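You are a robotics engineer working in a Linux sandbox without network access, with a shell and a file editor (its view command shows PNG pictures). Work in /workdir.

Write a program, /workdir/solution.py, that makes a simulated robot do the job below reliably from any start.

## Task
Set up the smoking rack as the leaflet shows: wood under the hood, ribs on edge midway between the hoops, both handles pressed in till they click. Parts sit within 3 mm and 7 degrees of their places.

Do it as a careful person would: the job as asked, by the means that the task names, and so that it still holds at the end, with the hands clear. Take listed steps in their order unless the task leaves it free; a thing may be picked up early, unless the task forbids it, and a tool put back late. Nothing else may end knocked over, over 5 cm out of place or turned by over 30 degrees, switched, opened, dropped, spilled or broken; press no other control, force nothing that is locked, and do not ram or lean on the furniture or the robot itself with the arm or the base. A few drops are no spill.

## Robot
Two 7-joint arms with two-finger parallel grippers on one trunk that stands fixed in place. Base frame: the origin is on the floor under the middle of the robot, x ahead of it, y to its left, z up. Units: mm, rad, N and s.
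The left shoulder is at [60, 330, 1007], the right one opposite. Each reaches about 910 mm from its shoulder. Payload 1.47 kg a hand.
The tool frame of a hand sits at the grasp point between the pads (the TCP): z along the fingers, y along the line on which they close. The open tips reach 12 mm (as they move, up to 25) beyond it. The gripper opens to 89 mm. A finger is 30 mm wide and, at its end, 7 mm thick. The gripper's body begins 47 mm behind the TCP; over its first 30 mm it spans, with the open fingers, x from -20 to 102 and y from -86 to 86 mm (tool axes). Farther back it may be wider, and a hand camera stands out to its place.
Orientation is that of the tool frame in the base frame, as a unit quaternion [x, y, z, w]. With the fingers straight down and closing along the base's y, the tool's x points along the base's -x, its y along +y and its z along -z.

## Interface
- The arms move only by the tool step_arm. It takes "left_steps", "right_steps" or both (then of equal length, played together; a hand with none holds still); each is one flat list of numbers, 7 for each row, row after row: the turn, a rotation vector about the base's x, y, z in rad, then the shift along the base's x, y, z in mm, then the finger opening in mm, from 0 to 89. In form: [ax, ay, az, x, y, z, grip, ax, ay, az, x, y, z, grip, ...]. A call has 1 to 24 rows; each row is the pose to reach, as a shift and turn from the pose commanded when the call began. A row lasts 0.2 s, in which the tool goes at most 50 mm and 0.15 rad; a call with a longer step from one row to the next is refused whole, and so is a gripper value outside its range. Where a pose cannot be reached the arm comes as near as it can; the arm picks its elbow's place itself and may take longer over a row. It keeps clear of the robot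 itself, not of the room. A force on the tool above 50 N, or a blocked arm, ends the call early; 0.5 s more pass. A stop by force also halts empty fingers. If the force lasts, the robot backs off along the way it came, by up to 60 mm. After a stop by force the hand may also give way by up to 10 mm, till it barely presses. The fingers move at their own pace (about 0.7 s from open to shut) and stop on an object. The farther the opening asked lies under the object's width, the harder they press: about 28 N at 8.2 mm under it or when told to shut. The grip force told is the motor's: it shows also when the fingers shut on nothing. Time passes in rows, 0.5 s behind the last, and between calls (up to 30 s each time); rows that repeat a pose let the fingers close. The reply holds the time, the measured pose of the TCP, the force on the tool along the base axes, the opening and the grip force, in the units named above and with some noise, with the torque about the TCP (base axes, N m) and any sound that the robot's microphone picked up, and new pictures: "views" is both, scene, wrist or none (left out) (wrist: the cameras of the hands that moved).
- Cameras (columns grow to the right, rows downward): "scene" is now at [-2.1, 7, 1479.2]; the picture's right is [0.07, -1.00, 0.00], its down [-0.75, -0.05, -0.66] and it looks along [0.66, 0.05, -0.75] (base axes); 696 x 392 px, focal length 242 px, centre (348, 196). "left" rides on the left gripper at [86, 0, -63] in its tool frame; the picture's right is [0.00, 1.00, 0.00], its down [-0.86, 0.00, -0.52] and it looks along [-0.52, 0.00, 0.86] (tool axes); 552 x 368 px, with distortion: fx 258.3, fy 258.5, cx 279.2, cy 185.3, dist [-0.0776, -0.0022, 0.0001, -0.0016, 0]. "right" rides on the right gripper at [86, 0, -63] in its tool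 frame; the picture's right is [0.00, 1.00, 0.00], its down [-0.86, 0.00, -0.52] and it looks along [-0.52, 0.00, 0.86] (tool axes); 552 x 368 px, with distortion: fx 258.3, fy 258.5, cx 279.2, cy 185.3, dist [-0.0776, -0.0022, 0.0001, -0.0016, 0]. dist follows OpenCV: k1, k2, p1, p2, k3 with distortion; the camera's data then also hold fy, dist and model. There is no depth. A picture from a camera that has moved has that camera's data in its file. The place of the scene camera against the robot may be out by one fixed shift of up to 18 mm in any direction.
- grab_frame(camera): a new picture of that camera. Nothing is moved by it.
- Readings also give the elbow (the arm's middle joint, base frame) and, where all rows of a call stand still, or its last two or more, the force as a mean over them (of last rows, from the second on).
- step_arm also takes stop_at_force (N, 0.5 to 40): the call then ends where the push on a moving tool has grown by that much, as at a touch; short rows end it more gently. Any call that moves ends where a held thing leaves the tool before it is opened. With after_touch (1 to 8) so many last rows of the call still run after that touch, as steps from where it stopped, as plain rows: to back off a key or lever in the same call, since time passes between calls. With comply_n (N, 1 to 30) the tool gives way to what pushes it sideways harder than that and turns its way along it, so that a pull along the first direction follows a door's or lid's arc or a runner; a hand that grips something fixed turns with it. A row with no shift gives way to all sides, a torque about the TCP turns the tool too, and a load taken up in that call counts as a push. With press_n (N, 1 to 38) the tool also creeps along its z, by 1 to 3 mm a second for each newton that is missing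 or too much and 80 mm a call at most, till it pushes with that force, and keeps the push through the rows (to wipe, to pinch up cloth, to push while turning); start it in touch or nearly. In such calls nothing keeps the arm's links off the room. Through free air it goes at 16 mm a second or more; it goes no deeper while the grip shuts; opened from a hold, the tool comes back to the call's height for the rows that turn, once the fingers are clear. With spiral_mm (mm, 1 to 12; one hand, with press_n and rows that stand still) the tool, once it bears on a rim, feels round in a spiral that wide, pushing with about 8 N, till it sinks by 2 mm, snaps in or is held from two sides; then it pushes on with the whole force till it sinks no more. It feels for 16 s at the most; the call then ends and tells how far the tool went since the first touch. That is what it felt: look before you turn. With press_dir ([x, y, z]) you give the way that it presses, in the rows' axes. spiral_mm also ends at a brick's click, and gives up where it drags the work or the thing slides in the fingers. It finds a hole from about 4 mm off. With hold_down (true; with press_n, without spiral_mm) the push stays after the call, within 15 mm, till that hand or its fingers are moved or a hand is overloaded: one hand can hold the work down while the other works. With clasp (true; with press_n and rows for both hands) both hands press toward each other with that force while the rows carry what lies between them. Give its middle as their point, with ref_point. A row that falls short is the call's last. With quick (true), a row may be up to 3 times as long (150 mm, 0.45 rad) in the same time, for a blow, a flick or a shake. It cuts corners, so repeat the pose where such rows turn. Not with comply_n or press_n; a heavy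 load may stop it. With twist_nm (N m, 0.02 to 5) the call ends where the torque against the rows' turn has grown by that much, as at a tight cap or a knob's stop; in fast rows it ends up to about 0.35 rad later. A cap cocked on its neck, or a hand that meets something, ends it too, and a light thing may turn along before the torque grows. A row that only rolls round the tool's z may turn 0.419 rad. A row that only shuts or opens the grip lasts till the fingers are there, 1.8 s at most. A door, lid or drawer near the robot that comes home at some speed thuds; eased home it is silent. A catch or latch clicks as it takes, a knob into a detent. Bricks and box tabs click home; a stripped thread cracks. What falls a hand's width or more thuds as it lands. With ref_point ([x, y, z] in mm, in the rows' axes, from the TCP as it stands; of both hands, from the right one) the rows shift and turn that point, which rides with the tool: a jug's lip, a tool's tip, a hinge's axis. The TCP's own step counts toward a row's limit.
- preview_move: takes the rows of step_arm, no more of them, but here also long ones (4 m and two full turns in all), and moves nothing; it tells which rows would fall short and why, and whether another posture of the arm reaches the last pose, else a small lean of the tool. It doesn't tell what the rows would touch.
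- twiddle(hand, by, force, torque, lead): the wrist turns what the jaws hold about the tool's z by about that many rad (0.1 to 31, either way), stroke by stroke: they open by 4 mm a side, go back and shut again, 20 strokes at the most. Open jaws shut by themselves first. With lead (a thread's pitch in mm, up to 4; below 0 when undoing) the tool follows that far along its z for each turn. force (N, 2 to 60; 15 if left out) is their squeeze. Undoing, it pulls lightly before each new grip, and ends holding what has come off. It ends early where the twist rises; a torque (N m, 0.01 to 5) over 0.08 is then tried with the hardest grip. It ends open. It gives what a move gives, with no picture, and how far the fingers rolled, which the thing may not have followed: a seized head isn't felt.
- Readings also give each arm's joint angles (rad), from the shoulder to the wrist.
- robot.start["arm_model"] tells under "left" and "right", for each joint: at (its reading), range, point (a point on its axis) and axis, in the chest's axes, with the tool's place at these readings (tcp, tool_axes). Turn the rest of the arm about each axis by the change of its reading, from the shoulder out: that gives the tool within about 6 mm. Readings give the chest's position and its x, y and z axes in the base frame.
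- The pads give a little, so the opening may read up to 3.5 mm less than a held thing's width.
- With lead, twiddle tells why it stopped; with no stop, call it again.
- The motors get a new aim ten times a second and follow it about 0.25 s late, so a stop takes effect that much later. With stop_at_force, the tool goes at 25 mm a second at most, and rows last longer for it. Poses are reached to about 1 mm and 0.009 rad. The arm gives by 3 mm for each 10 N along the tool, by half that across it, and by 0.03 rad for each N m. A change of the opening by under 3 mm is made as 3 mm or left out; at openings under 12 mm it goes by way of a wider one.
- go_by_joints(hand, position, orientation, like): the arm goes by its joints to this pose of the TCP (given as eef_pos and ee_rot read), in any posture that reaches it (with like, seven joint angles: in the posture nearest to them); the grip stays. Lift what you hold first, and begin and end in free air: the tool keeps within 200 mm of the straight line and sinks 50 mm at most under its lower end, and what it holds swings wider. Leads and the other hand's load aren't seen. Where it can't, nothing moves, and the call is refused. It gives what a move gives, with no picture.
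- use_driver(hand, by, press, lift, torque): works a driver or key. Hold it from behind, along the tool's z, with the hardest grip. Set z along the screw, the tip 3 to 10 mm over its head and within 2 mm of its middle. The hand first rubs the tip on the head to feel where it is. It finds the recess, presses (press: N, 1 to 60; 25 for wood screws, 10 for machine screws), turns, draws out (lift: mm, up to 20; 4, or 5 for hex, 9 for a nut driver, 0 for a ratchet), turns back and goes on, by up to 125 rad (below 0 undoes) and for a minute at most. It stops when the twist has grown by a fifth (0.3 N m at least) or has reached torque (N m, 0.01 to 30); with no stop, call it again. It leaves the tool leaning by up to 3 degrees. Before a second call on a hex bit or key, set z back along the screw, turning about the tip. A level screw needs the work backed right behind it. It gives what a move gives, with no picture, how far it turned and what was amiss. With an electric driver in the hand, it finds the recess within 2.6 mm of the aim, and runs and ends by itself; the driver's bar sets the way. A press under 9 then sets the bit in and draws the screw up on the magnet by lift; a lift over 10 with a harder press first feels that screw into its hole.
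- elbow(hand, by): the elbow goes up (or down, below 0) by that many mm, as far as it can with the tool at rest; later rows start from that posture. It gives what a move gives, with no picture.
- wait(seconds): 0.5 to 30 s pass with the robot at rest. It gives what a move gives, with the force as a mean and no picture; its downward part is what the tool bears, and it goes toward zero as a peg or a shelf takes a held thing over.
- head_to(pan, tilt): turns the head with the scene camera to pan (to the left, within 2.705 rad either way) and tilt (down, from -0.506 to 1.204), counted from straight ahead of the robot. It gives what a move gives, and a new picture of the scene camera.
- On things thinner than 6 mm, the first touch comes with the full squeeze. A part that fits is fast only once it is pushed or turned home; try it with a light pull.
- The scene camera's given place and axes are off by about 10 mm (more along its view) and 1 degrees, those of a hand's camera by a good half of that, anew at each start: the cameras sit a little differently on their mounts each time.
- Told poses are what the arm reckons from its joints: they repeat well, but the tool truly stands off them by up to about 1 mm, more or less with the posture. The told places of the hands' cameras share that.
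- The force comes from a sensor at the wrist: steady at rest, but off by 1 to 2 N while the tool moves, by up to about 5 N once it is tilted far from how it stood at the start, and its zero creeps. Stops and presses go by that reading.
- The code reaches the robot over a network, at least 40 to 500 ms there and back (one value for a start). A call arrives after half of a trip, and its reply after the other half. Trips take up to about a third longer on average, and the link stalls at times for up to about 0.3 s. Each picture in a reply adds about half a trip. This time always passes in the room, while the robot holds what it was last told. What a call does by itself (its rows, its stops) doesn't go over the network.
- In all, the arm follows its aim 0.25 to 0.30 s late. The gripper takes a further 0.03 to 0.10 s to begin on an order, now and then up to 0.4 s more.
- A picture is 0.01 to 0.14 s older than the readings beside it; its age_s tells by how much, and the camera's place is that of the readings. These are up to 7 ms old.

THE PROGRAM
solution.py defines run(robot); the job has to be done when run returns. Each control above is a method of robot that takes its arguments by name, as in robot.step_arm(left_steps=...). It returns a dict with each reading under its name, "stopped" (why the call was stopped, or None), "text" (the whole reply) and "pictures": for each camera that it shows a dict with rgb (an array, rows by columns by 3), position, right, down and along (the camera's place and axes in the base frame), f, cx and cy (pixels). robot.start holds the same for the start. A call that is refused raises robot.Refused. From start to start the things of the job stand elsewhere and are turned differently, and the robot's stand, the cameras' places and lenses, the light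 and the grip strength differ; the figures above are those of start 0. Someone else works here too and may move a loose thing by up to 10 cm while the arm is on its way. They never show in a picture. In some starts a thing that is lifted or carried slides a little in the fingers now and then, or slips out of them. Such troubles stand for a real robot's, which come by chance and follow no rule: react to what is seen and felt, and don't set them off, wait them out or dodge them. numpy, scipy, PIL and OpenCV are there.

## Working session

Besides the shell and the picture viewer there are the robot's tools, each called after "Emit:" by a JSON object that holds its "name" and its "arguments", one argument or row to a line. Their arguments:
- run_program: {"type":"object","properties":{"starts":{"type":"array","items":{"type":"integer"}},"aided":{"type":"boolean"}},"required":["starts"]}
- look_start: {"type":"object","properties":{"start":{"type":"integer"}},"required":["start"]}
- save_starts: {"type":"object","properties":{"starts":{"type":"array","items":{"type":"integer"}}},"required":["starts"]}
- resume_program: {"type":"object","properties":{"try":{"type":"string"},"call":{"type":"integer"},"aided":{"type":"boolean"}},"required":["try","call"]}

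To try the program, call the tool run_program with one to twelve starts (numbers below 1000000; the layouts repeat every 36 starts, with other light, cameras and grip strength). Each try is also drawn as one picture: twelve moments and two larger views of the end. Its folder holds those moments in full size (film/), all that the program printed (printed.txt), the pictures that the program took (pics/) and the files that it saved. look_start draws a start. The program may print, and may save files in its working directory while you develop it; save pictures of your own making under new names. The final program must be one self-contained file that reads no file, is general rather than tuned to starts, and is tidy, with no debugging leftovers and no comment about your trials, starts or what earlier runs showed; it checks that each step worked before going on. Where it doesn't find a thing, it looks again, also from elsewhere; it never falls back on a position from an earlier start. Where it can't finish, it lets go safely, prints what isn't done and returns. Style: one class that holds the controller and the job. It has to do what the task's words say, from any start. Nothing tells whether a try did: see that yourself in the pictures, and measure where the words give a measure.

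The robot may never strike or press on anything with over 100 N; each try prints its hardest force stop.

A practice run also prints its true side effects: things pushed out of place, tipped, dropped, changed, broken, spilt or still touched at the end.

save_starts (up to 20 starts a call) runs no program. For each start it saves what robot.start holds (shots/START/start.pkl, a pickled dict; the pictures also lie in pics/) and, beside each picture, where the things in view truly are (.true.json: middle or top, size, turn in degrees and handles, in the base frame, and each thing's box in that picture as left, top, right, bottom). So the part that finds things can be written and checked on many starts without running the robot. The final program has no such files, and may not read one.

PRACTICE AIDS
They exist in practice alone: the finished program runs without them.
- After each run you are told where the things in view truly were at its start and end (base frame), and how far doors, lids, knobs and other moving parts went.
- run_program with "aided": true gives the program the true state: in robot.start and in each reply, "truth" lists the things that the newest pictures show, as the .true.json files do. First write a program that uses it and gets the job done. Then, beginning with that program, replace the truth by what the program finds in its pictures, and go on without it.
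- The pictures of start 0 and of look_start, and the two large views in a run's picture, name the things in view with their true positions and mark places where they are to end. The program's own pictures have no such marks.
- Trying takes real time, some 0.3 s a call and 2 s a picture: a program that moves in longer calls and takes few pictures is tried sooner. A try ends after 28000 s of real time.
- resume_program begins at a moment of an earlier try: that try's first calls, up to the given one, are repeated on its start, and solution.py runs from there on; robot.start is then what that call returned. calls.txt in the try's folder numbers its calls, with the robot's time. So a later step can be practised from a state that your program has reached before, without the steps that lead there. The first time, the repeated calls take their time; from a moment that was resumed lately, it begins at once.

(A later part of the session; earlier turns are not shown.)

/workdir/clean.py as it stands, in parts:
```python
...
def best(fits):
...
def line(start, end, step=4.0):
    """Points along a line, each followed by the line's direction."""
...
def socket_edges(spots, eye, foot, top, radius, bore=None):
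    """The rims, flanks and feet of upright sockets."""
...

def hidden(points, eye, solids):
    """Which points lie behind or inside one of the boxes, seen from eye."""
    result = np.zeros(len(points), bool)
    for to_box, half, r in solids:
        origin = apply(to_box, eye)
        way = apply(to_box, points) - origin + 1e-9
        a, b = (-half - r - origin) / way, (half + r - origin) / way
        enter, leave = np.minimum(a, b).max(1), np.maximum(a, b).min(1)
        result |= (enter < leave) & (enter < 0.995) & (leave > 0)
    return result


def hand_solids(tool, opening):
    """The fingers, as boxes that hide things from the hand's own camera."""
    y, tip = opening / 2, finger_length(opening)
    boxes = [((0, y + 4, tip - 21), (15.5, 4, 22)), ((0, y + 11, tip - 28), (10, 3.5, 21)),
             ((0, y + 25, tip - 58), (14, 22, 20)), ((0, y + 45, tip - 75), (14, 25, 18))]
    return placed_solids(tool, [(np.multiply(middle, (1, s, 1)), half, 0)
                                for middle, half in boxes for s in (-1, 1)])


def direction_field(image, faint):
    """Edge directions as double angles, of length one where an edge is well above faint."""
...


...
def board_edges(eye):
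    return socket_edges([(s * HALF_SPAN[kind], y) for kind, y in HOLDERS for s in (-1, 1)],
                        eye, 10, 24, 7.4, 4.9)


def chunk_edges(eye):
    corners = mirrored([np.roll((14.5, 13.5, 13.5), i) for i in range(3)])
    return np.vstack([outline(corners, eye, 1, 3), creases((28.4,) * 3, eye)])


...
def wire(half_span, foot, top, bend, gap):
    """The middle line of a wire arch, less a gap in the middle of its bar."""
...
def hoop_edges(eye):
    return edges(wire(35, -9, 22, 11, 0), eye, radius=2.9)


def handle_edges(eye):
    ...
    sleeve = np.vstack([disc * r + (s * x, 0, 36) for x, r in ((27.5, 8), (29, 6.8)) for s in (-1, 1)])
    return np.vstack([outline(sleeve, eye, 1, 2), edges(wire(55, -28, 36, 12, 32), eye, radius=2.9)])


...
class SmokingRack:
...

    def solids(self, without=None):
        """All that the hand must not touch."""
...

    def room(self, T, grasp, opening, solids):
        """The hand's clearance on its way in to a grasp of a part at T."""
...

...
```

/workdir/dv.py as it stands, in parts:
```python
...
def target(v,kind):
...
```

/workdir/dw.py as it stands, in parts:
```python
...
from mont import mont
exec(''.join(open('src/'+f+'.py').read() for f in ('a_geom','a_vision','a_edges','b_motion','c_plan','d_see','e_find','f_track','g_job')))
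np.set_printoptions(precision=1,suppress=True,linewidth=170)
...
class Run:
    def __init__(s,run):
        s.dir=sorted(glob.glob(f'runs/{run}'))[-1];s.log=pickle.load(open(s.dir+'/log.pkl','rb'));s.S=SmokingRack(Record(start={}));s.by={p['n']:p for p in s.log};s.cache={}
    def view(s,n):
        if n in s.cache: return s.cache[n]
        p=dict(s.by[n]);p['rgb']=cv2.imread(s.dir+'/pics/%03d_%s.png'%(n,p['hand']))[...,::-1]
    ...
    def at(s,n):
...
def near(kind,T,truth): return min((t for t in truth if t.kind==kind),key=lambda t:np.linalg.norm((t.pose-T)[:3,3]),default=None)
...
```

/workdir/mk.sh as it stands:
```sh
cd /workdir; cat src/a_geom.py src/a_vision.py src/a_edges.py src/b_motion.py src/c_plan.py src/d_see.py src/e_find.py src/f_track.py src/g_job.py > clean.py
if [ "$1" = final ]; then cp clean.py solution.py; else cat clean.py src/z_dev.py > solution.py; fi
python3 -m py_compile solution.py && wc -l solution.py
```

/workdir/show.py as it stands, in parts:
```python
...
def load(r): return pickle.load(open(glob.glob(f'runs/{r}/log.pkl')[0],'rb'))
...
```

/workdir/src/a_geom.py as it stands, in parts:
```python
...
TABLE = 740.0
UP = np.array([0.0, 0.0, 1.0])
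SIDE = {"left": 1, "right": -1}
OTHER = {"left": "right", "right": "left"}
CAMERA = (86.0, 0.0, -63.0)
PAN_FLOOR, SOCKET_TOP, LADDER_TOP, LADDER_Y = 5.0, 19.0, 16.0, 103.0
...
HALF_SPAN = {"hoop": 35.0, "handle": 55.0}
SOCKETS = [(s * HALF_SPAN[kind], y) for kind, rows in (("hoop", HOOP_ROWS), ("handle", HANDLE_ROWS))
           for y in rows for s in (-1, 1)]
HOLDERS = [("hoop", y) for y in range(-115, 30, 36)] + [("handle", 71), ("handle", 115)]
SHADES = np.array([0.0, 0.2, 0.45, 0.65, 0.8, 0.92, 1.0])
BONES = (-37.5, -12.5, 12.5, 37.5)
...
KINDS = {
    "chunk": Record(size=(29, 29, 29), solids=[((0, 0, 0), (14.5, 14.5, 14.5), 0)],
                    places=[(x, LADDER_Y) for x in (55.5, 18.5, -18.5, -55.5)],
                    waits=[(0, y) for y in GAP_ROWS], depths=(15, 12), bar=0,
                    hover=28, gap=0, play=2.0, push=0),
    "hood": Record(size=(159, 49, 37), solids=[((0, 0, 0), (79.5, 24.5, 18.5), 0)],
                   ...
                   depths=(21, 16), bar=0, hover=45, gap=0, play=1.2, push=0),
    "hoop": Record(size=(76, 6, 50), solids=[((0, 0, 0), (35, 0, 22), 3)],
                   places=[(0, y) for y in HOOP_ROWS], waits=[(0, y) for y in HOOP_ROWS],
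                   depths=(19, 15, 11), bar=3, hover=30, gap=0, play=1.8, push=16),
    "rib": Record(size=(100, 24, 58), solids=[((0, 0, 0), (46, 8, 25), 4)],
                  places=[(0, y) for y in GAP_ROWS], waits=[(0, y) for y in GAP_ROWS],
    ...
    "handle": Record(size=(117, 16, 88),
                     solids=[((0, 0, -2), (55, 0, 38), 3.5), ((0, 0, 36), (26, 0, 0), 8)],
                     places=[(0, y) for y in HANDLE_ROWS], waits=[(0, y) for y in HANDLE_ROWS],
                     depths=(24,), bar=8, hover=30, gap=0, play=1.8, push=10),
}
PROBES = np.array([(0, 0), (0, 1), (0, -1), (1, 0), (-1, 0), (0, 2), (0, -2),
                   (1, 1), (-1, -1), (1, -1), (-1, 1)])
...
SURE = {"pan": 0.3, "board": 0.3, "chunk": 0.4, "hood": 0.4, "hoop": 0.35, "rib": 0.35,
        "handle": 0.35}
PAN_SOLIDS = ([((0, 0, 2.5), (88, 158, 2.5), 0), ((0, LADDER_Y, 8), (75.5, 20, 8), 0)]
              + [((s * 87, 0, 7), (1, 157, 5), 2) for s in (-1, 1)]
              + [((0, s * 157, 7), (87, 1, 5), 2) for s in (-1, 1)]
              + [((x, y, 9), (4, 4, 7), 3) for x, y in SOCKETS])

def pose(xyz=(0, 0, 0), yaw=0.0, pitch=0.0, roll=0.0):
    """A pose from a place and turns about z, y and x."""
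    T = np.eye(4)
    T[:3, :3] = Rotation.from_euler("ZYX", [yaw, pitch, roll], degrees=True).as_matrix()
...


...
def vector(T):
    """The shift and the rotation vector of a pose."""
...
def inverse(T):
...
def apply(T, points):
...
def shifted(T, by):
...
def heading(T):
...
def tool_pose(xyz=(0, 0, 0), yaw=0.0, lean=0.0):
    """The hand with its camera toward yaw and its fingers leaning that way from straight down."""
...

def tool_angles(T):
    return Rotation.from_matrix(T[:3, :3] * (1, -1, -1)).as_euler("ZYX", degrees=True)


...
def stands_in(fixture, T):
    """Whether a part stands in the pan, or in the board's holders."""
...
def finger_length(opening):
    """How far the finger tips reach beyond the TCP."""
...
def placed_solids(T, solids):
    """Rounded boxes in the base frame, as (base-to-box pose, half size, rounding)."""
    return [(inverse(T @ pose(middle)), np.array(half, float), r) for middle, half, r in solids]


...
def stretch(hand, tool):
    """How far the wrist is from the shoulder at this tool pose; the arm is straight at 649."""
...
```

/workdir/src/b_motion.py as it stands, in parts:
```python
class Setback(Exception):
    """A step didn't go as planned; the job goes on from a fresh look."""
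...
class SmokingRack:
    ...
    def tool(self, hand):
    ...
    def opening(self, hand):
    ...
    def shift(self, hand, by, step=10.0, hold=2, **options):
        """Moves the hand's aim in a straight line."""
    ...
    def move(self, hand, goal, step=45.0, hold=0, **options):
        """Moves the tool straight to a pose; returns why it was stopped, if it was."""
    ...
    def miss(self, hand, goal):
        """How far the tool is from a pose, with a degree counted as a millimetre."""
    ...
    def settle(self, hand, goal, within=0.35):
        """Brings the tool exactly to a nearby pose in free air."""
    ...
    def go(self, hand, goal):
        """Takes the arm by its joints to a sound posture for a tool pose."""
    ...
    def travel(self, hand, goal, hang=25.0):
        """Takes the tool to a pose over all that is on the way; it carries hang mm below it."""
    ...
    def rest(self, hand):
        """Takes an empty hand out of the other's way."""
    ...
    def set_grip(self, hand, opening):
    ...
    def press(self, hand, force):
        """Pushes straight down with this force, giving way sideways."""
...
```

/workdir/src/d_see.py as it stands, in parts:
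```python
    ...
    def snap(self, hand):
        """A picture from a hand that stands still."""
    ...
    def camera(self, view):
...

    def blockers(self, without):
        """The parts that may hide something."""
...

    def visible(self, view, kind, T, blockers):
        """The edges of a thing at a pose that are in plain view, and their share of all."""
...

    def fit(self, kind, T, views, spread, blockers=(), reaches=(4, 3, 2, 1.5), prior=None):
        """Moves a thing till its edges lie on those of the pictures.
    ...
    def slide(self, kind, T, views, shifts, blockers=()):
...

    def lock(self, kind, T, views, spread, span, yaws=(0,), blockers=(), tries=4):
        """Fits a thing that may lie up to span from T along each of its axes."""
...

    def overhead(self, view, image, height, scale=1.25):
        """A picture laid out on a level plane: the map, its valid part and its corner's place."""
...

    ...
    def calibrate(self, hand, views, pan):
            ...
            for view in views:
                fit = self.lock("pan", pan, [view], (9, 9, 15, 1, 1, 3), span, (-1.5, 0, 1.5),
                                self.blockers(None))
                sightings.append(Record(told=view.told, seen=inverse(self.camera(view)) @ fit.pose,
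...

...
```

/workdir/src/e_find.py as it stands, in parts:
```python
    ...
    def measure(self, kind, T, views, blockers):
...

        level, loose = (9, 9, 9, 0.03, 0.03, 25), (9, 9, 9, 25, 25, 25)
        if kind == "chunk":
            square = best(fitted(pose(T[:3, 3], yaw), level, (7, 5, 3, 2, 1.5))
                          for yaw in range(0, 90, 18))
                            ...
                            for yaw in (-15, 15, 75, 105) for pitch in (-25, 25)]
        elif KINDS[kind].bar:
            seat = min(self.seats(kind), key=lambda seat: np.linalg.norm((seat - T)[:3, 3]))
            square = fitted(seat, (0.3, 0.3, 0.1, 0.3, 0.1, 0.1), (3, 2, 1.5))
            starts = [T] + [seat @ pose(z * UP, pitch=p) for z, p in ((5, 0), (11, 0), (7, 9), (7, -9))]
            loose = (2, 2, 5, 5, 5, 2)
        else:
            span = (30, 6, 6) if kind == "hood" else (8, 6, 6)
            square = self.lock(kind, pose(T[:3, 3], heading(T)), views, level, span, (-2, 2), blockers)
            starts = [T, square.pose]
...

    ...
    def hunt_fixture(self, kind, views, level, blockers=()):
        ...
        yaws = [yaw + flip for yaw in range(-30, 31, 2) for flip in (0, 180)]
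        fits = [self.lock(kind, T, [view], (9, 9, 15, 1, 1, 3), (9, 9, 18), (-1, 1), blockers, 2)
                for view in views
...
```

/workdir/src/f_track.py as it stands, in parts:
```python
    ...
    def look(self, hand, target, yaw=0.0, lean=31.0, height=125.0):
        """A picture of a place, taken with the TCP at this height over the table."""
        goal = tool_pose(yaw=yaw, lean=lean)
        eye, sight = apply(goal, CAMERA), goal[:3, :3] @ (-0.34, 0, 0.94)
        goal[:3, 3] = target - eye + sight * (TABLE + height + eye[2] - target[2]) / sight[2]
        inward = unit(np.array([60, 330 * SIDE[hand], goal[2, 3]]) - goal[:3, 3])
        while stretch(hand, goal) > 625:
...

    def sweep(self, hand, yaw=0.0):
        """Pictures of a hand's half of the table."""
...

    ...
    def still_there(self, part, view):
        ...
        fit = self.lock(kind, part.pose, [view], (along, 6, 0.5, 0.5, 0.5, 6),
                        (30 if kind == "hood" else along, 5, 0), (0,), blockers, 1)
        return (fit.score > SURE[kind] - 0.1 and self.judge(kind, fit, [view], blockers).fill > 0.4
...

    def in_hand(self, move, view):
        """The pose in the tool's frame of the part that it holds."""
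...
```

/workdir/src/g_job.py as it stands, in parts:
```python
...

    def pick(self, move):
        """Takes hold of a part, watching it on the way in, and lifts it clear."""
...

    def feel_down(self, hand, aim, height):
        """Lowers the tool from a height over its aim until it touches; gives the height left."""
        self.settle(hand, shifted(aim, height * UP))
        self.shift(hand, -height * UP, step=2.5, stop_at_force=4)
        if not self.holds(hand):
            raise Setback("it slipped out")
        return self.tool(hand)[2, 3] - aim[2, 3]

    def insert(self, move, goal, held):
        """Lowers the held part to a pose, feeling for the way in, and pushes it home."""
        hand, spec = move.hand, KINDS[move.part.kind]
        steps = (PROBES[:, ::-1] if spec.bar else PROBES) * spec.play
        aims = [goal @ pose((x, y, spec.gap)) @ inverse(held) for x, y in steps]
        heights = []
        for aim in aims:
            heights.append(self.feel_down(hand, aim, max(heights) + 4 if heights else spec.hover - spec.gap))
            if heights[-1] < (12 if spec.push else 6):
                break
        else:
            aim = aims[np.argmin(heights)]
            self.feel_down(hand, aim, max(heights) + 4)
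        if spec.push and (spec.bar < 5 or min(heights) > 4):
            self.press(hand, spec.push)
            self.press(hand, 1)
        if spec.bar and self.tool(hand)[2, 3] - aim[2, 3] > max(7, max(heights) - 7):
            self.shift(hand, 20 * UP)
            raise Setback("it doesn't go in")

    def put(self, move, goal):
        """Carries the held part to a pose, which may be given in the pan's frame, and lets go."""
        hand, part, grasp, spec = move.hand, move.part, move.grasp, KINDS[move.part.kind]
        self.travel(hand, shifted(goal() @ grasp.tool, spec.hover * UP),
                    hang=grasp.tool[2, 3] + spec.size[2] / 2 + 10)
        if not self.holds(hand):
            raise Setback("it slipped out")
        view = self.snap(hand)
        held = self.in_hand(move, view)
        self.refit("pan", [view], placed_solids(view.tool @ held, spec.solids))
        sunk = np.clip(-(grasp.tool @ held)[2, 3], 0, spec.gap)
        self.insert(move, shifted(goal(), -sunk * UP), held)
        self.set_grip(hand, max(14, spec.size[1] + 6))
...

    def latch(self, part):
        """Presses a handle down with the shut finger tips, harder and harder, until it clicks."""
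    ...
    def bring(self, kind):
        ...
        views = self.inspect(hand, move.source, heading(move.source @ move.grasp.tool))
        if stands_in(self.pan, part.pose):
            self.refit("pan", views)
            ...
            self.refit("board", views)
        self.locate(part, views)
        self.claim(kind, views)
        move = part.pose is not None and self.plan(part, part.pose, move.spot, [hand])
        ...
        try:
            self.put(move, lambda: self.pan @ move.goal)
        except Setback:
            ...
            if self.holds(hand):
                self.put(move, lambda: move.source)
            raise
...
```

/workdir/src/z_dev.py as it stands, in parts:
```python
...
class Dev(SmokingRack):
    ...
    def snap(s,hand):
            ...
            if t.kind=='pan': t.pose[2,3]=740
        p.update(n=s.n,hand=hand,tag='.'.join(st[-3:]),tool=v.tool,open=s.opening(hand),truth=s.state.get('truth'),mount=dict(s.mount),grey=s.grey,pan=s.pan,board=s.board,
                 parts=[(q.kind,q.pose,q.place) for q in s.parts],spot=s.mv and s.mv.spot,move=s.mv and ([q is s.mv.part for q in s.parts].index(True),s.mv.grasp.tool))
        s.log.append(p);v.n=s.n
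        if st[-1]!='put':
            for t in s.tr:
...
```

```bash
cd /workdir; cp -r src src_v1; cat > ed.py <<'E'
def sub(f,a,b):
    t=open('src/'+f+'.py').read()
    assert t.count(a)==1,(f,t.count(a),a)
    open('src/'+f+'.py','w').write(t.replace(a,b))
def cut(f,a,b,new):
    """Replaces from a up to (not including) b."""
    t=open('src/'+f+'.py').read()
    assert t.count(a)==1,(f,t.count(a),a)
    i=t.index(a);j=t.index(b,i+1) if b else len(t)
    open('src/'+f+'.py','w').write(t[:i]+new+t[j:])
E
cat > e1.py <<'E'
from ed import *
sub('a_geom','''    "hoop": Record(size=(76, 6, 50), solids=[((0, 0, 0), (35, 0, 22), 3)],
''','''    "hoop": Record(size=(76, 6, 50),
                   solids=[((-35, 0, 0), (0, 0, 22), 3), ((35, 0, 0), (0, 0, 22), 3),
                           ((0, 0, 22), (35, 0, 0), 3)],
''')
sub('a_geom','''                     solids=[((0, 0, -2), (55, 0, 38), 3.5), ((0, 0, 36), (26, 0, 0), 8)],
''','''                     solids=[((-55, 0, -2), (0, 0, 38), 3.5), ((55, 0, -2), (0, 0, 38), 3.5),
                             ((0, 0, 36), (55, 0, 0), 3.5), ((0, 0, 36), (26, 0, 0), 8)],
''')
sub('a_geom','bar=3, hover=30','bar=3, hover=36');sub('a_geom','bar=8, hover=30','bar=8, hover=36')
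cut('a_geom','PAN_SOLIDS = (','\n\ndef pose','''PAN_SOLIDS = ([((0, LADDER_Y, 8), (75.5, 20, 8), 0)]
              + [((s * 87, 0, 7), (1, 157, 5), 2) for s in (-1, 1)]
              + [((0, s * 157, 7), (87, 1, 5), 2) for s in (-1, 1)]
              + [((x, y, 9), (4, 4, 7), 3) for x, y in SOCKETS])
BOARD_SOLIDS = [((x, y, 14), (4, 4, 7), 3) for x, y in BOARD_SOCKETS]
''')
sub('a_geom','''SHADES = ''','''BOARD_SOCKETS = [(s * HALF_SPAN[kind], y) for kind, y in HOLDERS for s in (-1, 1)]
SHADES = ''')
sub('a_geom','''    return [(inverse(T @ pose(middle)), np.array(half, float), r) for middle, half, r in solids]''',
'''    to_own = inverse(T)
    return [(shifted(to_own, np.negative(middle)), np.array(half, float), r)
            for middle, half, r in solids]''')
sub('a_geom','''def tool_angles(T):''','''def viewpoint(target, yaw, lean, height, under=20.0):
    """The tool pose at a height from which the camera sees a place this far under the fingers' line."""
    T = tool_pose(yaw=yaw, lean=lean)
    eye, sight = apply(T, CAMERA), tool_pose(yaw=yaw, lean=lean - under)[:3, 2]
    return shifted(T, target - eye + sight * (TABLE + height + eye[2] - target[2]) / sight[2])


def tool_angles(T):''')
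cut('a_vision','def hidden(','def hand_solids','''def hidden(points, eye, solids):
    """Which points lie behind or inside one of the boxes, seen from eye."""
    to_box = np.array([solid[0][:3] for solid in solids]).swapaxes(0, 1)
    size = np.array([half + r for _, half, r in solids]).T[..., None]
    origin = (to_box @ np.r_[eye, 1])[..., None]
    slowness = 1 / (to_box[..., :3] @ (points - eye).T + 1e-9)
    middle, half = -origin * slowness, size * np.abs(slowness)
    enter, leave = (middle - half).max(0), (middle + half).min(0)
    return ((enter < leave) & (enter < 0.995) & (leave > 0)).any(0)


''')
cut('a_vision','def hand_solids(','def direction_field','''def hand_solids(tool, opening):
    """The hand, as boxes that hide things from a camera."""
    y, tip = opening / 2, finger_length(opening)
    finger = [((0, y + 4, tip - 21), (15.5, 4, 22)), ((0, y + 11, tip - 28), (10, 3.5, 21)),
              ((0, y + 25, tip - 58), (14, 22, 20)), ((0, y + 45, tip - 75), (14, 25, 18))]
    boxes = [(np.multiply(middle, (1, s, 1)), half, 0) for middle, half in finger for s in (-1, 1)]
    return placed_solids(tool, boxes + [((-5, 0, -115), (38, 56, 68), 0)])


''')
cut('a_edges','    return socket_edges([(s *','\n\ndef chunk_edges','''    return socket_edges(BOARD_SOCKETS, eye, 10, 24, 7.4, 4.9)
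''')
sub('a_edges','wire(35, -9, 22, 11, 0)','wire(35, -24, 22, 11, 0)')
sub('a_edges','wire(55, -28, 36, 12, 32)','wire(55, -43, 36, 12, 32)')
cut('c_plan','    def solids(','    def room','''    def part_solids(self, without=None):
        return [solid for part in self.parts if part is not without and part.pose is not None
                for solid in placed_solids(part.pose, KINDS[part.kind].solids)]

    def solids(self, without=None):
        """All that the hand must not touch, and that may hide a part."""
        table = placed_solids(pose((700, 0, TABLE - 50)), [((0, 0, 0), (400, 900, 50), 0)])
        return (table + placed_solids(self.pan, PAN_SOLIDS) + placed_solids(self.board, BOARD_SOLIDS)
                + self.part_solids(without))

''')
cut('d_see','    def blockers(','    def visible','')
cut('d_see','    def lock(','    def overhead','''    def lock(self, kind, T, views, spread, span, turns=((0,),), blockers=(), tries=4):
        """Fits a thing that may lie up to span from T along its axes, starting from these turns."""
        xs, ys, zs = (np.linspace(-reach, reach, 2 * round(reach / step) + 1)
                      for reach, step in zip(span, (1.5, 1.5, 3)))
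        grid = np.array([(x, y, z) for z in zs for x in xs for y in ys])
        starts = []
        for angles in turns:
            turned = T @ pose((0, 0, 0), *angles)
            scores = self.slide(kind, turned, views, grid, blockers)
            starts += [(level.max(), turned @ pose(shifts[level.argmax()]))
                       for level, shifts in zip(np.split(scores, len(zs)), np.split(grid, len(zs)))]
        starts.sort(key=lambda start: -start[0])
        return best(self.fit(kind, start, views, spread, blockers, (3, 2, 2, 1.5, 1.5), prior=T)
                    for _, start in starts[:tries])

''')
sub('d_see','''span, (-1.5, 0, 1.5),
                                self.blockers(None))''','''span, [[-1.5], [0], [1.5]])''')
sub('e_find','span, (-2, 2), blockers)','span, [[-2], [2]], blockers)')
sub('e_find','(9, 9, 18), (-1, 1), blockers, 2)','(9, 9, 18), [[-1], [1]], blockers, 2)')
E
python3 e1.py; grep -n "blockers(" src/*.py | grep -v x_aided; grep -n "lock(" src/*.py
```

```text
src/f_track.py:63:        blockers = self.blockers(None)
src/f_track.py:91:        old, blockers = getattr(self, kind), self.blockers(None) + list(blockers)
src/f_track.py:108:        fit = self.measure(part.kind, part.pose, views, self.blockers(part))
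src/f_track.py:120:        kind, blockers = part.kind, self.blockers(part)
src/g_job.py:136:                    self.visible(view, other.kind, other.pose, self.blockers(other))[1] > 0.8
src/d_see.py:106:    def lock(self, kind, T, views, spread, span, turns=((0,),), blockers=(), tries=4):
src/d_see.py:168:                fit = self.lock("pan", pan, [view], (9, 9, 15, 1, 1, 3), span, [[-1.5], [0], [1.5]])
src/e_find.py:51:            square = self.lock(kind, pose(T[:3, 3], heading(T)), views, level, span, [[-2], [2]], blockers)
src/e_find.py:94:        fits = [self.lock(kind, T, [view], (9, 9, 15, 1, 1, 3), (9, 9, 18), [[-1], [1]], blockers, 2)
src/f_track.py:52:        self.board = self.lock("board", self.board, self.nearest_views("board", self.board, views, []),
src/f_track.py:96:        fit = self.lock(kind, old, views, spread, (3, 3, 0), (0,), blockers, 1)
src/f_track.py:122:        fit = self.lock(kind, part.pose, [view], (along, 6, 0.5, 0.5, 0.5, 6),
src/z_dev.py:44:    def lock(s,*a,**k):
src/z_dev.py:45:        s.l=super().lock(*a,**k);return s.l
```

```bash
cd /workdir; sed -i 's/self.blockers(None) + list(blockers)/self.part_solids() + list(blockers)/; s/self.blockers(None)/self.solids()/; s/self.blockers(part)/self.solids(part)/; s/(3, 3, 0), (0,), blockers, 1)/(3, 3, 0), blockers=blockers, tries=1)/; s/5, 0), (0,), blockers, 1)/5, 0), blockers=blockers, tries=1)/' src/f_track.py; sed -i 's/self.blockers(other)/self.solids(other)/' src/g_job.py
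cat > t12.py <<'E'
from dw import *
import sys
SP={'tight':(0.3,0.3,0.1,0.3,0.1,0.1),'mid':(0.7,1,0.5,2,0.3,0.5),'loose':(1.5,1.5,1.5,4,1,1)}
res={}
for run in ('018_start72','018_start74','018_start78','018_start84'):
    R=Run(run);L=R.log
    groups=[('survey',[p['n'] for p in L[:10]],L[20]['n'])]
    ins=[p['n'] for p in L if 'inspect' in p['tag']]
    prs=[ins[i:i+2] for i in range(0,len(ins),2)]
    groups+=[('insp',g,g[0]) for g in prs[::2]]
    for name,g,n in groups:
        S=R.at(n);V=[R.view(k) for k in g];truth=[t for v in V for t in v.truth]
        for kind in ('hoop','handle'):
          for q in S.parts:
            if q.kind==kind: q.pose=None
          B=S.solids()
          for T in S.seats(kind):
            vs=S.nearest_views(kind,T,V,B)
            if not vs: continue
            t=near(kind,T,truth);there=t is not None and np.linalg.norm((t.pose-T)[:3,3])<6
            if name=='survey' and kind=='handle' and stands_in(S.board,T): there=True
            for k,sp in SP.items():
                f=S.fit(kind,T,vs,sp,B,(3,2,1.5))
                if f.seen<.6 or (name=='insp' and np.linalg.norm(np.mean([v.told[:2,3] for v in V],0)-T[:2,3])>110): continue
                each=[S.fit(kind,f.pose,[v],(.01,)*6,B,(1.5,)).score for v in vs]
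                res.setdefault((kind,name,k,there),[]).append((f.score,min(each),np.mean(each)))
          S=R.at(n)
for k in sorted(res):
    a=np.array(res[k]);np.set_printoptions(precision=2)
    print(k,len(a),*[np.percentile(a[:,i],(0,5,50) if k[3] else (100,95,50)) for i in (0,1)])
E
time python3 t12.py
```

```text
[ WARN:0@0.296] global loadsave.cpp:275 findDecoder imread_('runs/018_start72/pics/004_left.png'): can't open/read file: check file path/integrity
Traceback (most recent call last):
  File "/workdir/t12.py", line 12, in <module>
    S=R.at(n);V=[R.view(k) for k in g];truth=[t for v in V for t in v.truth]
                 ~~~~~~^^^
  File "/workdir/dw.py", line 12, in view
    p=dict(s.by[n]);p['rgb']=cv2.imread(s.dir+'/pics/%03d_%s.png'%(n,p['hand']))[...,::-1]
                             ~~~~~~~~~~~~~~~~~~~~~~~~~~~~~~~~~~~~~~~~~~~~~~~~~~~^^^^^^^^^^
TypeError: 'NoneType' object is not subscriptable

real	0m0.482s
user	0m0.552s
sys	0m0.058s
```

```bash
cd /workdir; ls runs/018_start72/pics | head -30 | tr '\n' ' '; ls runs/018_start72/pics | wc -l; python3 -c "
import pickle
L=pickle.load(open('runs/018_start72/log.pkl','rb'));print(len(L),[(p['n'],p['hand']) for p in L[:14]])"; head -12 runs/018_start72/calls.txt | cut -c1-100
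```

```text
000_left.json 000_left.png 000_right.json 000_right.png 000_scene.json 000_scene.png 005_left.json 005_left.png 007_left.json 007_left.png 010_left.json 010_left.png 012_left.json 012_left.png 014_left.json 014_left.png 018_right.json 018_right.png 020_right.json 020_right.png 023_right.json 023_right.png 025_right.json 025_right.png 027_right.json 027_right.png 030_right.json 030_right.png 032_right.json 032_right.png 324
159 [(4, 'left'), (6, 'left'), (8, 'left'), (10, 'left'), (12, 'left'), (15, 'right'), (17, 'right'), (19, 'right'), (21, 'right'), (23, 'right'), (25, 'right'), (27, 'right'), (30, 'right'), (32, 'right')]
1 3.4 s go_by_joints
2 6.8 s go_by_joints
3 8.1 s go_by_joints
4 8.3 s grab_frame
5 10.0 s go_by_joints
6 10.2 s grab_frame
7 12.3 s go_by_joints
8 12.5 s grab_frame
9 14.4 s go_by_joints
10 14.6 s grab_frame
11 16.4 s go_by_joints
12 16.6 s grab_frame
```

```bash
cd /workdir; python3 - <<'E'
t=open('dw.py').read()
t=t.replace("s.cache={}\n","s.cache={}\n        fs=sorted((f for f in glob.glob(s.dir+'/pics/*.png') if '/000_' not in f),key=lambda f:int(f.split('/')[-1].split('_')[0]))[-len(s.log):];s.file=dict(zip(s.by,fs))\n",1)
t=t.replace("cv2.imread(s.dir+'/pics/%03d_%s.png'%(n,p['hand']))","cv2.imread(s.file[n])")
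open('dw.py','w').write(t)
E
time python3 t12.py
```

```text
('handle', 'insp', 'loose', np.False_) 35 [0.7  0.66 0.12] [0.68 0.62 0.07]
('handle', 'insp', 'loose', np.True_) 10 [0.58 0.58 0.64] [0.48 0.5  0.62]
('handle', 'insp', 'mid', np.False_) 35 [0.7  0.66 0.12] [0.68 0.61 0.06]
('handle', 'insp', 'mid', np.True_) 10 [0.58 0.58 0.64] [0.48 0.5  0.62]
('handle', 'insp', 'tight', np.False_) 35 [0.69 0.64 0.11] [0.66 0.58 0.06]
('handle', 'insp', 'tight', np.True_) 10 [0.57 0.57 0.61] [0.48 0.49 0.6 ]
('handle', 'survey', 'loose', np.False_) 8 [0.2  0.19 0.16] [0.15 0.14 0.1 ]
('handle', 'survey', 'loose', True) 8 [0.54 0.56 0.6 ] [0.22 0.32 0.53]
('handle', 'survey', 'mid', np.False_) 8 [0.19 0.19 0.15] [0.13 0.12 0.09]
('handle', 'survey', 'mid', True) 8 [0.54 0.55 0.6 ] [0.31 0.37 0.53]
('handle', 'survey', 'tight', np.False_) 8 [0.19 0.18 0.14] [0.14 0.13 0.09]
('handle', 'survey', 'tight', True) 8 [0.54 0.54 0.59] [0.3  0.36 0.51]
('hoop', 'insp', 'loose', np.False_) 77 [0.28 0.26 0.18] [0.23 0.19 0.12]
('hoop', 'insp', 'loose', np.True_) 71 [0.39 0.44 0.59] [0.34 0.38 0.52]
('hoop', 'insp', 'mid', np.False_) 77 [0.27 0.26 0.17] [0.24 0.18 0.11]
('hoop', 'insp', 'mid', np.True_) 71 [0.38 0.42 0.57] [0.28 0.35 0.5 ]
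('hoop', 'insp', 'tight', np.False_) 77 [0.26 0.22 0.16] [0.23 0.17 0.1 ]
('hoop', 'insp', 'tight', np.True_) 71 [0.31 0.35 0.49] [0.17 0.28 0.41]
('hoop', 'survey', 'loose', np.False_) 20 [0.32 0.32 0.22] [0.22 0.22 0.12]
('hoop', 'survey', 'loose', np.True_) 20 [0.49 0.51 0.59] [0.38 0.38 0.5 ]
('hoop', 'survey', 'mid', np.False_) 20 [0.31 0.3  0.21] [0.25 0.24 0.11]
('hoop', 'survey', 'mid', np.True_) 20 [0.48 0.5  0.54] [0.33 0.36 0.46]
('hoop', 'survey', 'tight', np.False_) 20 [0.25 0.23 0.17] [0.23 0.16 0.1 ]
('hoop', 'survey', 'tight', np.True_) 20 [0.44 0.46 0.51] [0.3  0.32 0.42]
real	0m15.547s
user	0m15.291s
sys	0m0.512s
```

```bash
cd /workdir; cat > e2.py <<'E'
from ed import *
cut('e_find','        level, loose = (9','        if kind == "chunk":\n            square','''        if KINDS[kind].bar:
            seat = min(self.seats(kind), key=lambda seat: np.linalg.norm((seat - T)[:3, 3]))
            return self.judge(kind, fitted(seat, (1.5, 1.5, 1.5, 4, 1, 1), (3, 2, 1.5)), views, blockers)
        level, loose = (9, 9, 9, 0.03, 0.03, 25), (9, 9, 9, 25, 25, 25)
''')
cut('e_find','        elif KINDS[kind].bar:','        else:\n            span','')
cut('f_track','        goal = tool_pose(yaw=yaw, lean=lean)','        inward =','''        goal = viewpoint(target, yaw, lean, height)
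''')
sub('f_track','''    def sweep(''','''    def side_view(self, holder, T):
        """A picture from the other hand, as square on as it can reach, of a wire held at T."""
        hand, turn = OTHER[holder], (heading(T) + 90) % 180 - 90
        for angle in range(90, 20, -10):
            goal = viewpoint(T[:3, 3], np.clip(turn - SIDE[hand] * angle, -95, 95), 62, 140, 10)
            if stretch(hand, goal) < 615:
                break
        if self.miss(hand, goal) > 70:
            self.travel(hand, goal)
        view = self.snap(hand)
        view.fingers += hand_solids(self.tool(holder), self.opening(holder))
        return view

    def sweep(''')
cut('f_track','    def in_hand(',None,'''    def in_hand(self, move, fixture):
        """The pose in the tool's frame of the part that it holds over the pan or the board."""
        hand, kind = move.hand, move.part.kind
        if not self.holds(hand):
            raise Setback("it slipped out")
        views = [self.snap(hand)]
        T = self.tool(hand) @ inverse(move.grasp.tool)
        held = placed_solids(T, KINDS[kind].solids)
        self.refit(fixture, views, held)
        if KINDS[kind].bar:
            side, known = self.side_view(hand, T), getattr(self, fixture)
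            seen = self.lock(fixture, known, [side], (2, 2, 1, 0.03, 0.03, 0.3), (3, 3, 0),
                             blockers=self.part_solids() + held, tries=1)
            if seen.score > SURE[fixture]:
                side.told = known @ inverse(seen.pose) @ side.told
            fit = self.lock(kind, T, views + [side], (6, 0.6, 8, 2, 6, 0.6), (11, 3, 15),
                            itertools.product([0], range(-10, 11, 5), (-12, 0, 12)), self.solids(), 6)
        else:
            pitches = (0, -20, 20) if kind == "chunk" else (0,)
            fit = best(self.fit(kind, T @ pose(-slid * UP, pitch=pitch), views, (6, 0.6, 6, 0.5, 12, 0.5),
                                (), (7, 5, 3, 2, 2), prior=T) for slid in (0, 6) for pitch in pitches)
        return inverse(self.tool(hand)) @ (fit.pose if fit.score > SURE[kind] - 0.1 else T)

''')
cut('g_job','    def feel_down(','    def latch','''    def feel_down(self, hand, aim, height):
        """Lowers the tool from a height over its aim until it touches; gives the height left."""
        self.settle(hand, shifted(aim, height * UP))
        self.shift(hand, -height * UP, step=2.5, stop_at_force=4)
        return self.tool(hand)[2, 3] - aim[2, 3]

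    def push_home(self, move, fixture, goal):
        """Pushes the legs of a held wire down their sockets; tells whether they're seen there."""
        hand, spec = move.hand, KINDS[move.part.kind]
        for force in (spec.push, 1.6 * spec.push):
            self.press(hand, force)
            self.press(hand, 1)
            held = self.in_hand(move, fixture)
            wire = inverse(getattr(self, fixture) @ goal) @ self.tool(hand) @ held
            feet = apply(wire, -spec.size[2] / 2 * UP)
            if np.abs(feet[:2]).max() > 4.5:
                return False
            if wire[2, 3] < spec.proud:
                return True
        return False

    def insert(self, move, fixture, goal):
        """Lowers the held part to a pose in the pan or on the board, feeling for the way in."""
        hand, spec = move.hand, KINDS[move.part.kind]
        for x, y in (PROBES[:, ::-1] if spec.bar else PROBES) * spec.play:
            held = self.in_hand(move, fixture)
            gap = spec.gap - np.clip(-(move.grasp.tool @ held)[2, 3], 0, spec.gap)
            aim = getattr(self, fixture) @ goal @ pose((x, y, gap)) @ inverse(held)
            height = self.feel_down(hand, aim, self.tool(hand)[2, 3] - aim[2, 3])
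            if not spec.bar and height < 6 or spec.bar and height < 12.5 and self.push_home(move, fixture, goal):
                return
            self.move(hand, shifted(aim, max(height + 5, 18) * UP), step=6, hold=2)
        raise Setback("it doesn't go in")

    def put(self, move, fixture, goal):
        """Carries the held part to a pose in the frame of the pan or the board, and lets go."""
        hand, part, grasp, spec = move.hand, move.part, move.grasp, KINDS[move.part.kind]
        self.rest(OTHER[hand])
        self.travel(hand, shifted(getattr(self, fixture) @ goal @ grasp.tool, spec.hover * UP),
                    hang=grasp.tool[2, 3] + spec.size[2] / 2 + 10)
        self.insert(move, fixture, goal)
        if not self.holds(hand):
            raise Setback("it slipped out")
        self.set_grip(hand, max(14, spec.size[1] + 6))
        part.pose = getattr(self, fixture) @ goal
        self.shift(hand, 45 * part.pose[:3, :3] @ grasp.away)

''')
cut('g_job','        if stands_in(self.pan, part.pose):','        self.locate(part, views)\n        self.claim','''        origin = "pan" if stands_in(self.pan, part.pose) else "board"
        if origin == "pan" or KINDS[kind].bar:
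            self.refit(origin, views)
''')
sub('g_job','self.put(move, lambda: self.pan @ move.goal)','self.put(move, "pan", move.goal)')
sub('g_job','self.put(move, lambda: move.source)','self.put(move, origin, inverse(getattr(self, origin)) @ move.source)')
sub('a_geom','play=1.8, push=16','play=1.8, push=16, proud=3.5');sub('a_geom','play=1.8, push=10','play=1.8, push=10, proud=6')
cut('z_dev','    def in_hand(','    def pick','''    def in_hand(s,m,fx):
        h=super().in_hand(m,fx);t=s.tool(m.hand);note('  inhand[%d]'%s.n,m.part.kind,vector(m.grasp.tool@h),'err',s.err(m.part.kind,t@h),'nominal',s.err(m.part.kind,t@inverse(m.grasp.tool)),'rel',apply(inverse(s.pan@m.goal),(t@h)[:3,3]),'sc %.2f'%s.l.score if KINDS[m.part.kind].bar else '');return h
''')
sub('z_dev',"if st[-1]!='put':","if 'in_hand' not in st:")
sub('z_dev',"tool=v.tool,open","tool=v.tool,other=s.tool(OTHER[hand]),oopen=s.opening(OTHER[hand]),open")
E
python3 e2.py; sh mk.sh
```

```text
1415 solution.py
```

```bash
cd /workdir; cat > e3.py <<'E'
from ed import *
cut('g_job','            if not spec.bar and height < 6 or','        raise Setback("it doesn\'t go in")','''            if height > (12.5 if spec.bar else 6):
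                self.shift(hand, 5 * UP)
            elif not spec.bar or self.push_home(move, fixture, goal):
                return
            else:
                self.shift(hand, 24 * UP, step=6)
''')
E
python3 e3.py; sh mk.sh; cat > t13.py <<'E'
# smoke test of in_hand with a stored picture standing in for both views
from dw import *
R=Run('018_start78');n=462;S=R.at(n);v=R.view(n);p=v.p
S.state={'left_opening':6,'right_opening':89};S.grip['left']=0;S.tool=lambda h:v.tool;S.snap=lambda h:Record(**vars(v));S.miss=lambda *a:0
m=Record(hand='left',part=S.parts[p['move'][0]],grasp=Record(tool=p['move'][1]))
t=time.time();print(vector(m.grasp.tool@S.in_hand(m,'pan')),time.time()-t)
E
python3 t13.py
```

```text
1418 solution.py
[ 6.8 -0.2 -9.9 -0.2  0.4  0.4] 0.18756413459777832
```

Emit:
{"name": "run_program", "arguments": {
  "starts": [78,36,59,63],
  "aided": true
}}

```text
start 78: the program ran to its end; ended at 1676 s after 1154 calls; force stops 0; side effects: none; picture: runs/019_start78/film.png
truly, at the start (base frame, mm): smoking pan middle [701.0, -20.0, 749.0], turned 93.0 degrees; hickory chunk middle [506.0, -279.0, 754.0], turned 123.0 degrees; hickory chunk middle [532.0, -197.0, 760.0], turned -45.0 degrees; hickory chunk middle [560.0, -385.0, 764.0], turned -68.0 degrees; hickory chunk middle [546.0, -457.0, 764.0], turned 67.0 degrees; smoke hood middle [559.0, 276.0, 768.0], turned 30.0 degrees; wire hoop middle [698.0, 182.0, 775.0], turned -90.0 degrees; wire hoop middle [698.0, 218.0, 775.0], turned -90.0 degrees; wire hoop middle [697.0, 254.0, 775.0], turned -90.0 degrees; wire hoop middle [697.0, 290.0, 775.0], turned -90.0 degrees; wire hoop middle [697.0, 326.0, 775.0], turned -90.0 degrees; rib portion middle [699.0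, -243.0, 779.0], turned -87.0 degrees; rib portion middle [760.0, -296.0, 779.0], turned -102.0 degrees; rib portion middle [701.0, -366.0, 779.0], turned -91.0 degrees; rib portion middle [719.0, -427.0, 779.0], turned -114.0 degrees; carrying handle middle [697.0, 368.0, 794.0], turned -90.0 degrees
truly, at the end (base frame, mm): smoking pan middle [701.0, -20.0, 749.0], turned 93.0 degrees; smoke hood middle [708.0, -123.0, 763.0], turned 93.0 degrees; wire hoop middle [700.0, 6.0, 770.0], turned -87.0 degrees; wire hoop middle [615.0, 29.0, 752.0], turned 97.0 degrees; wire hoop middle [702.0, -38.0, 770.0], turned -86.0 degrees; wire hoop middle [705.0, -81.0, 770.0], turned -87.0 degrees; wire hoop middle [697.0, 326.0, 775.0], turned -90.0 degrees; rib portion middle [699.0, -243.0, 779.0], turned -87.0 degrees; rib portion middle [760.0, -296.0, 779.0], turned -102.0 degrees; rib portion middle [701.0, -367.0, 779.0], turned -91.0 degrees; rib portion middle [719.0, -427.0, 779.0], turned -114.0 degrees; carrying handle middle [697.0, 368.0, 794.0], turned -90.0 degrees; carrying handle middle [697.0, 412.0, 794.0], turned -90.0 degrees; rib board middle [660.0, -336.0, 745.0], turned -89.0 degrees; hoop board middle [652.0, 296.0, 752.0], turned -90.0 degrees
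hoop: the arm was stopped on its way; looking again
hoop: it has been moved; looking again
hoop: it has been moved; looking again
hoop: it has been moved; looking again
hoop: it has been moved; looking again
hoop: it has been moved; looking again
hoop: it has been moved; looking again
hoop: it has been moved; looking again
hoop: it has been moved; looking again
hoop: it has been moved; looking again
hoop: it has been moved; looking again
hoop: it has been moved; looking again
hoop: it has been moved; looking again
hoop: it has been moved; looking again
hoop: it has been moved; looking again
Stopped, as a hoop won't go into its place. Not done: handles, hoops, ribs.

start 36: the program ran to its end; ended at 1310 s after 847 calls; force stops 0; side effects: none; picture: runs/019_start36/film.png
truly, at the start (base frame, mm): smoking pan middle [688.0, 145.0, 749.0], turned -84.0 degrees; hickory chunk middle [532.0, -149.0, 754.0], turned 95.0 degrees; hickory chunk middle [545.0, -34.0, 754.0], turned -48.0 degrees; hickory chunk middle [835.0, -146.0, 754.0], turned -107.0 degrees; hickory chunk middle [846.0, -253.0, 754.0], turned 173.0 degrees; smoke hood middle [564.0, 433.0, 768.0], turned 11.0 degrees; wire hoop middle [702.0, 353.0, 775.0], turned -79.0 degrees; wire hoop middle [695.0, 389.0, 775.0], turned -79.0 degrees; wire hoop middle [688.0, 424.0, 775.0], turned -79.0 degrees; wire hoop middle [682.0, 459.0, 775.0], turned -79.0 degrees; wire hoop middle [675.0, 495.0, 775.0], turned -79.0 degrees; rib portion middle [538.0, 90.0, 769.0], turned 1.0 degrees; rib portion middle [720.0, -132.0, 779.0], turned -83.0 degrees; rib portion middle [778.0, -197.0, 779.0], turned -93.0 degrees; rib portion middle [734.0, -255.0, 779.0], turned -87.0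 degrees; carrying handle middle [667.0, 536.0, 794.0], turned -79.0 degrees
truly, at the end (base frame, mm): smoking pan middle [686.0, 145.0, 749.0], turned -84.0 degrees; smoke hood middle [676.0, 249.0, 763.0], turned 95.0 degrees; wire hoop middle [697.0, 32.0, 770.0], turned -84.0 degrees; wire hoop middle [684.0, 163.0, 770.0], turned -84.0 degrees; wire hoop middle [693.0, 76.0, 770.0], turned -84.0 degrees; wire hoop middle [689.0, 120.0, 770.0], turned -84.0 degrees; wire hoop middle [680.0, 207.0, 770.0], turned -85.0 degrees; rib portion middle [684.0, 185.0, 774.0], turned 96.0 degrees; rib portion middle [695.0, 54.0, 774.0], turned -85.0 degrees; rib portion middle [692.0, 97.0, 774.0], turned -84.0 degrees; rib portion middle [687.0, 141.0, 774.0], turned -84.0 degrees; carrying handle middle [700.0, 0.0, 789.0], turned -84.0 degrees; carrying handle middle [672.0, 291.0, 789.0], turned -84.0 degrees; hoop board middle [636.0, 457.0, 752.0], turned -79.0 degrees; rib board middle [684.0, -167.0, 745.0], turned -83.0 degrees
chunk: it isn't in its place; looking again
chunk: it isn't in its place; looking again
The rack is set up.

start 59: the program ran to its end; ended at 1085 s after 741 calls; force stops 0; side effects: none; picture: runs/019_start59/film.png
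truly, at the start (base frame, mm): smoking pan middle [704.0, -104.0, 749.0], turned -88.0 degrees; hickory chunk middle [620.0, -390.0, 764.0], turned 169.0 degrees; hickory chunk middle [539.0, -389.0, 760.0], turned 60.0 degrees; hickory chunk middle [811.0, -323.0, 760.0], turned -157.0 degrees; hickory chunk middle [527.0, -497.0, 754.0], turned 139.0 degrees; smoke hood middle [578.0, 202.0, 768.0], turned 1.0 degrees; wire hoop middle [701.0, 101.0, 775.0], turned -89.0 degrees; wire hoop middle [700.0, 137.0, 775.0], turned -89.0 degrees; wire hoop middle [699.0, 173.0, 775.0], turned -89.0 degrees; wire hoop middle [699.0, 209.0, 775.0], turned -89.0 degrees; wire hoop middle [698.0, 245.0, 775.0], turned -89.0 degrees; rib portion middle [715.0, -319.0, 779.0], turned -87.0 degrees; rib portion middle [716.0, -381.0, 779.0], turned -89.0 degrees; rib portion middle [650.0, -446.0, 779.0], turned 91.0 degrees; rib portion middle [720.0, -505.0, 779.0], turned -93.0 degrees; carrying handle middle [697.0, 287.0, 794.0], turned -89.0 degrees
truly, at the end (base frame, mm): smoking pan middle [702.0, -106.0, 749.0], turned -89.0 degrees; smoke hood middle [700.0, -2.0, 763.0], turned 91.0 degrees; wire hoop middle [704.0, -219.0, 770.0], turned -89.0 degrees; wire hoop middle [703.0, -175.0, 770.0], turned -89.0 degrees; wire hoop middle [702.0, -88.0, 770.0], turned -89.0 degrees; wire hoop middle [702.0, -132.0, 770.0], turned -89.0 degrees; wire hoop middle [701.0, -43.0, 770.0], turned -89.0 degrees; rib portion middle [705.0, -198.0, 774.0], turned -89.0 degrees; rib portion middle [703.0, -109.0, 774.0], turned -89.0 degrees; rib portion middle [701.0, -66.0, 774.0], turned 91.0 degrees; rib portion middle [703.0, -152.0, 774.0], turned -89.0 degrees;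 carrying handle middle [704.0, -252.0, 789.0], turned -89.0 degrees; carrying handle middle [700.0, 40.0, 789.0], turned -89.0 degrees; rib board middle [677.0, -413.0, 745.0], turned -89.0 degrees; hoop board middle [653.0, 214.0, 752.0], turned -89.0 degrees
The rack is set up.

start 63: the program ran to its end; ended at 1348 s after 736 calls; force stops 0; side effects: none; picture: runs/019_start63/film.png
truly, at the start (base frame, mm): smoking pan middle [722.0, -127.0, 749.0], turned -93.0 degrees; hickory chunk middle [533.0, -415.0, 760.0], turned -59.0 degrees; hickory chunk middle [558.0, -235.0, 754.0], turned 106.0 degrees; hickory chunk middle [655.0, -587.0, 760.0], turned -153.0 degrees; hickory chunk middle [758.0, -593.0, 759.0], turned -170.0 degrees; smoke hood middle [595.0, 184.0, 768.0], turned -3.0 degrees; wire hoop middle [709.0, 73.0, 775.0], turned -93.0 degrees; wire hoop middle [712.0, 109.0, 775.0], turned -93.0 degrees; wire hoop middle [714.0, 145.0, 775.0], turned -93.0 degrees; wire hoop middle [716.0, 181.0, 775.0], turned -93.0 degrees; wire hoop middle [718.0, 217.0, 775.0], turned -93.0 degrees; rib portion middle [713.0, -348.0, 779.0], turned -90.0 degrees; rib portion middle [710.0, -410.0, 779.0], turned -92.0 degrees; rib portion middle [708.0, -471.0, 779.0], turned -94.0 degrees; rib portion middle [705.0, -533.0, 779.0], turned -96.0 degrees; carrying handle middle [720.0, 258.0, 794.0], turned -93.0 degrees
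truly, at the end (base frame, mm): smoking pan middle [722.0, -127.0, 749.0], turned -93.0 degrees; smoke hood middle [728.0, -24.0, 763.0], turned -93.0 degrees; wire hoop middle [717.0, -241.0, 770.0], turned -92.0 degrees; wire hoop middle [719.0, -197.0, 770.0], turned -93.0 degrees; wire hoop middle [721.0, -153.0, 770.0], turned -92.0 degrees; wire hoop middle [723.0, -110.0, 770.0], turned -93.0 degrees; wire hoop middle [725.0, -66.0, 770.0], turned -93.0 degrees; rib portion middle [724.0, -88.0, 774.0], turned -93.0 degrees; rib portion middle [723.0, -130.0, 774.0], turned -93.0 degrees; rib portion middle [721.0, -176.0, 774.0], turned -93.0 degrees; rib portion middle [719.0, -219.0, 774.0], turned -93.0 degrees; carrying handle middle [730.0, 18.0, 789.0], turned -93.0 degrees; carrying handle middle [715.0, -273.0, 789.0], turned -93.0 degrees; rib board middle [669.0, -439.0, 745.0], turned -92.0 degrees; hoop board middle [671.0, 189.0, 752.0], turned -93.0 degrees
chunk: it isn't where it was seen; looking again
The rack is set up.
```

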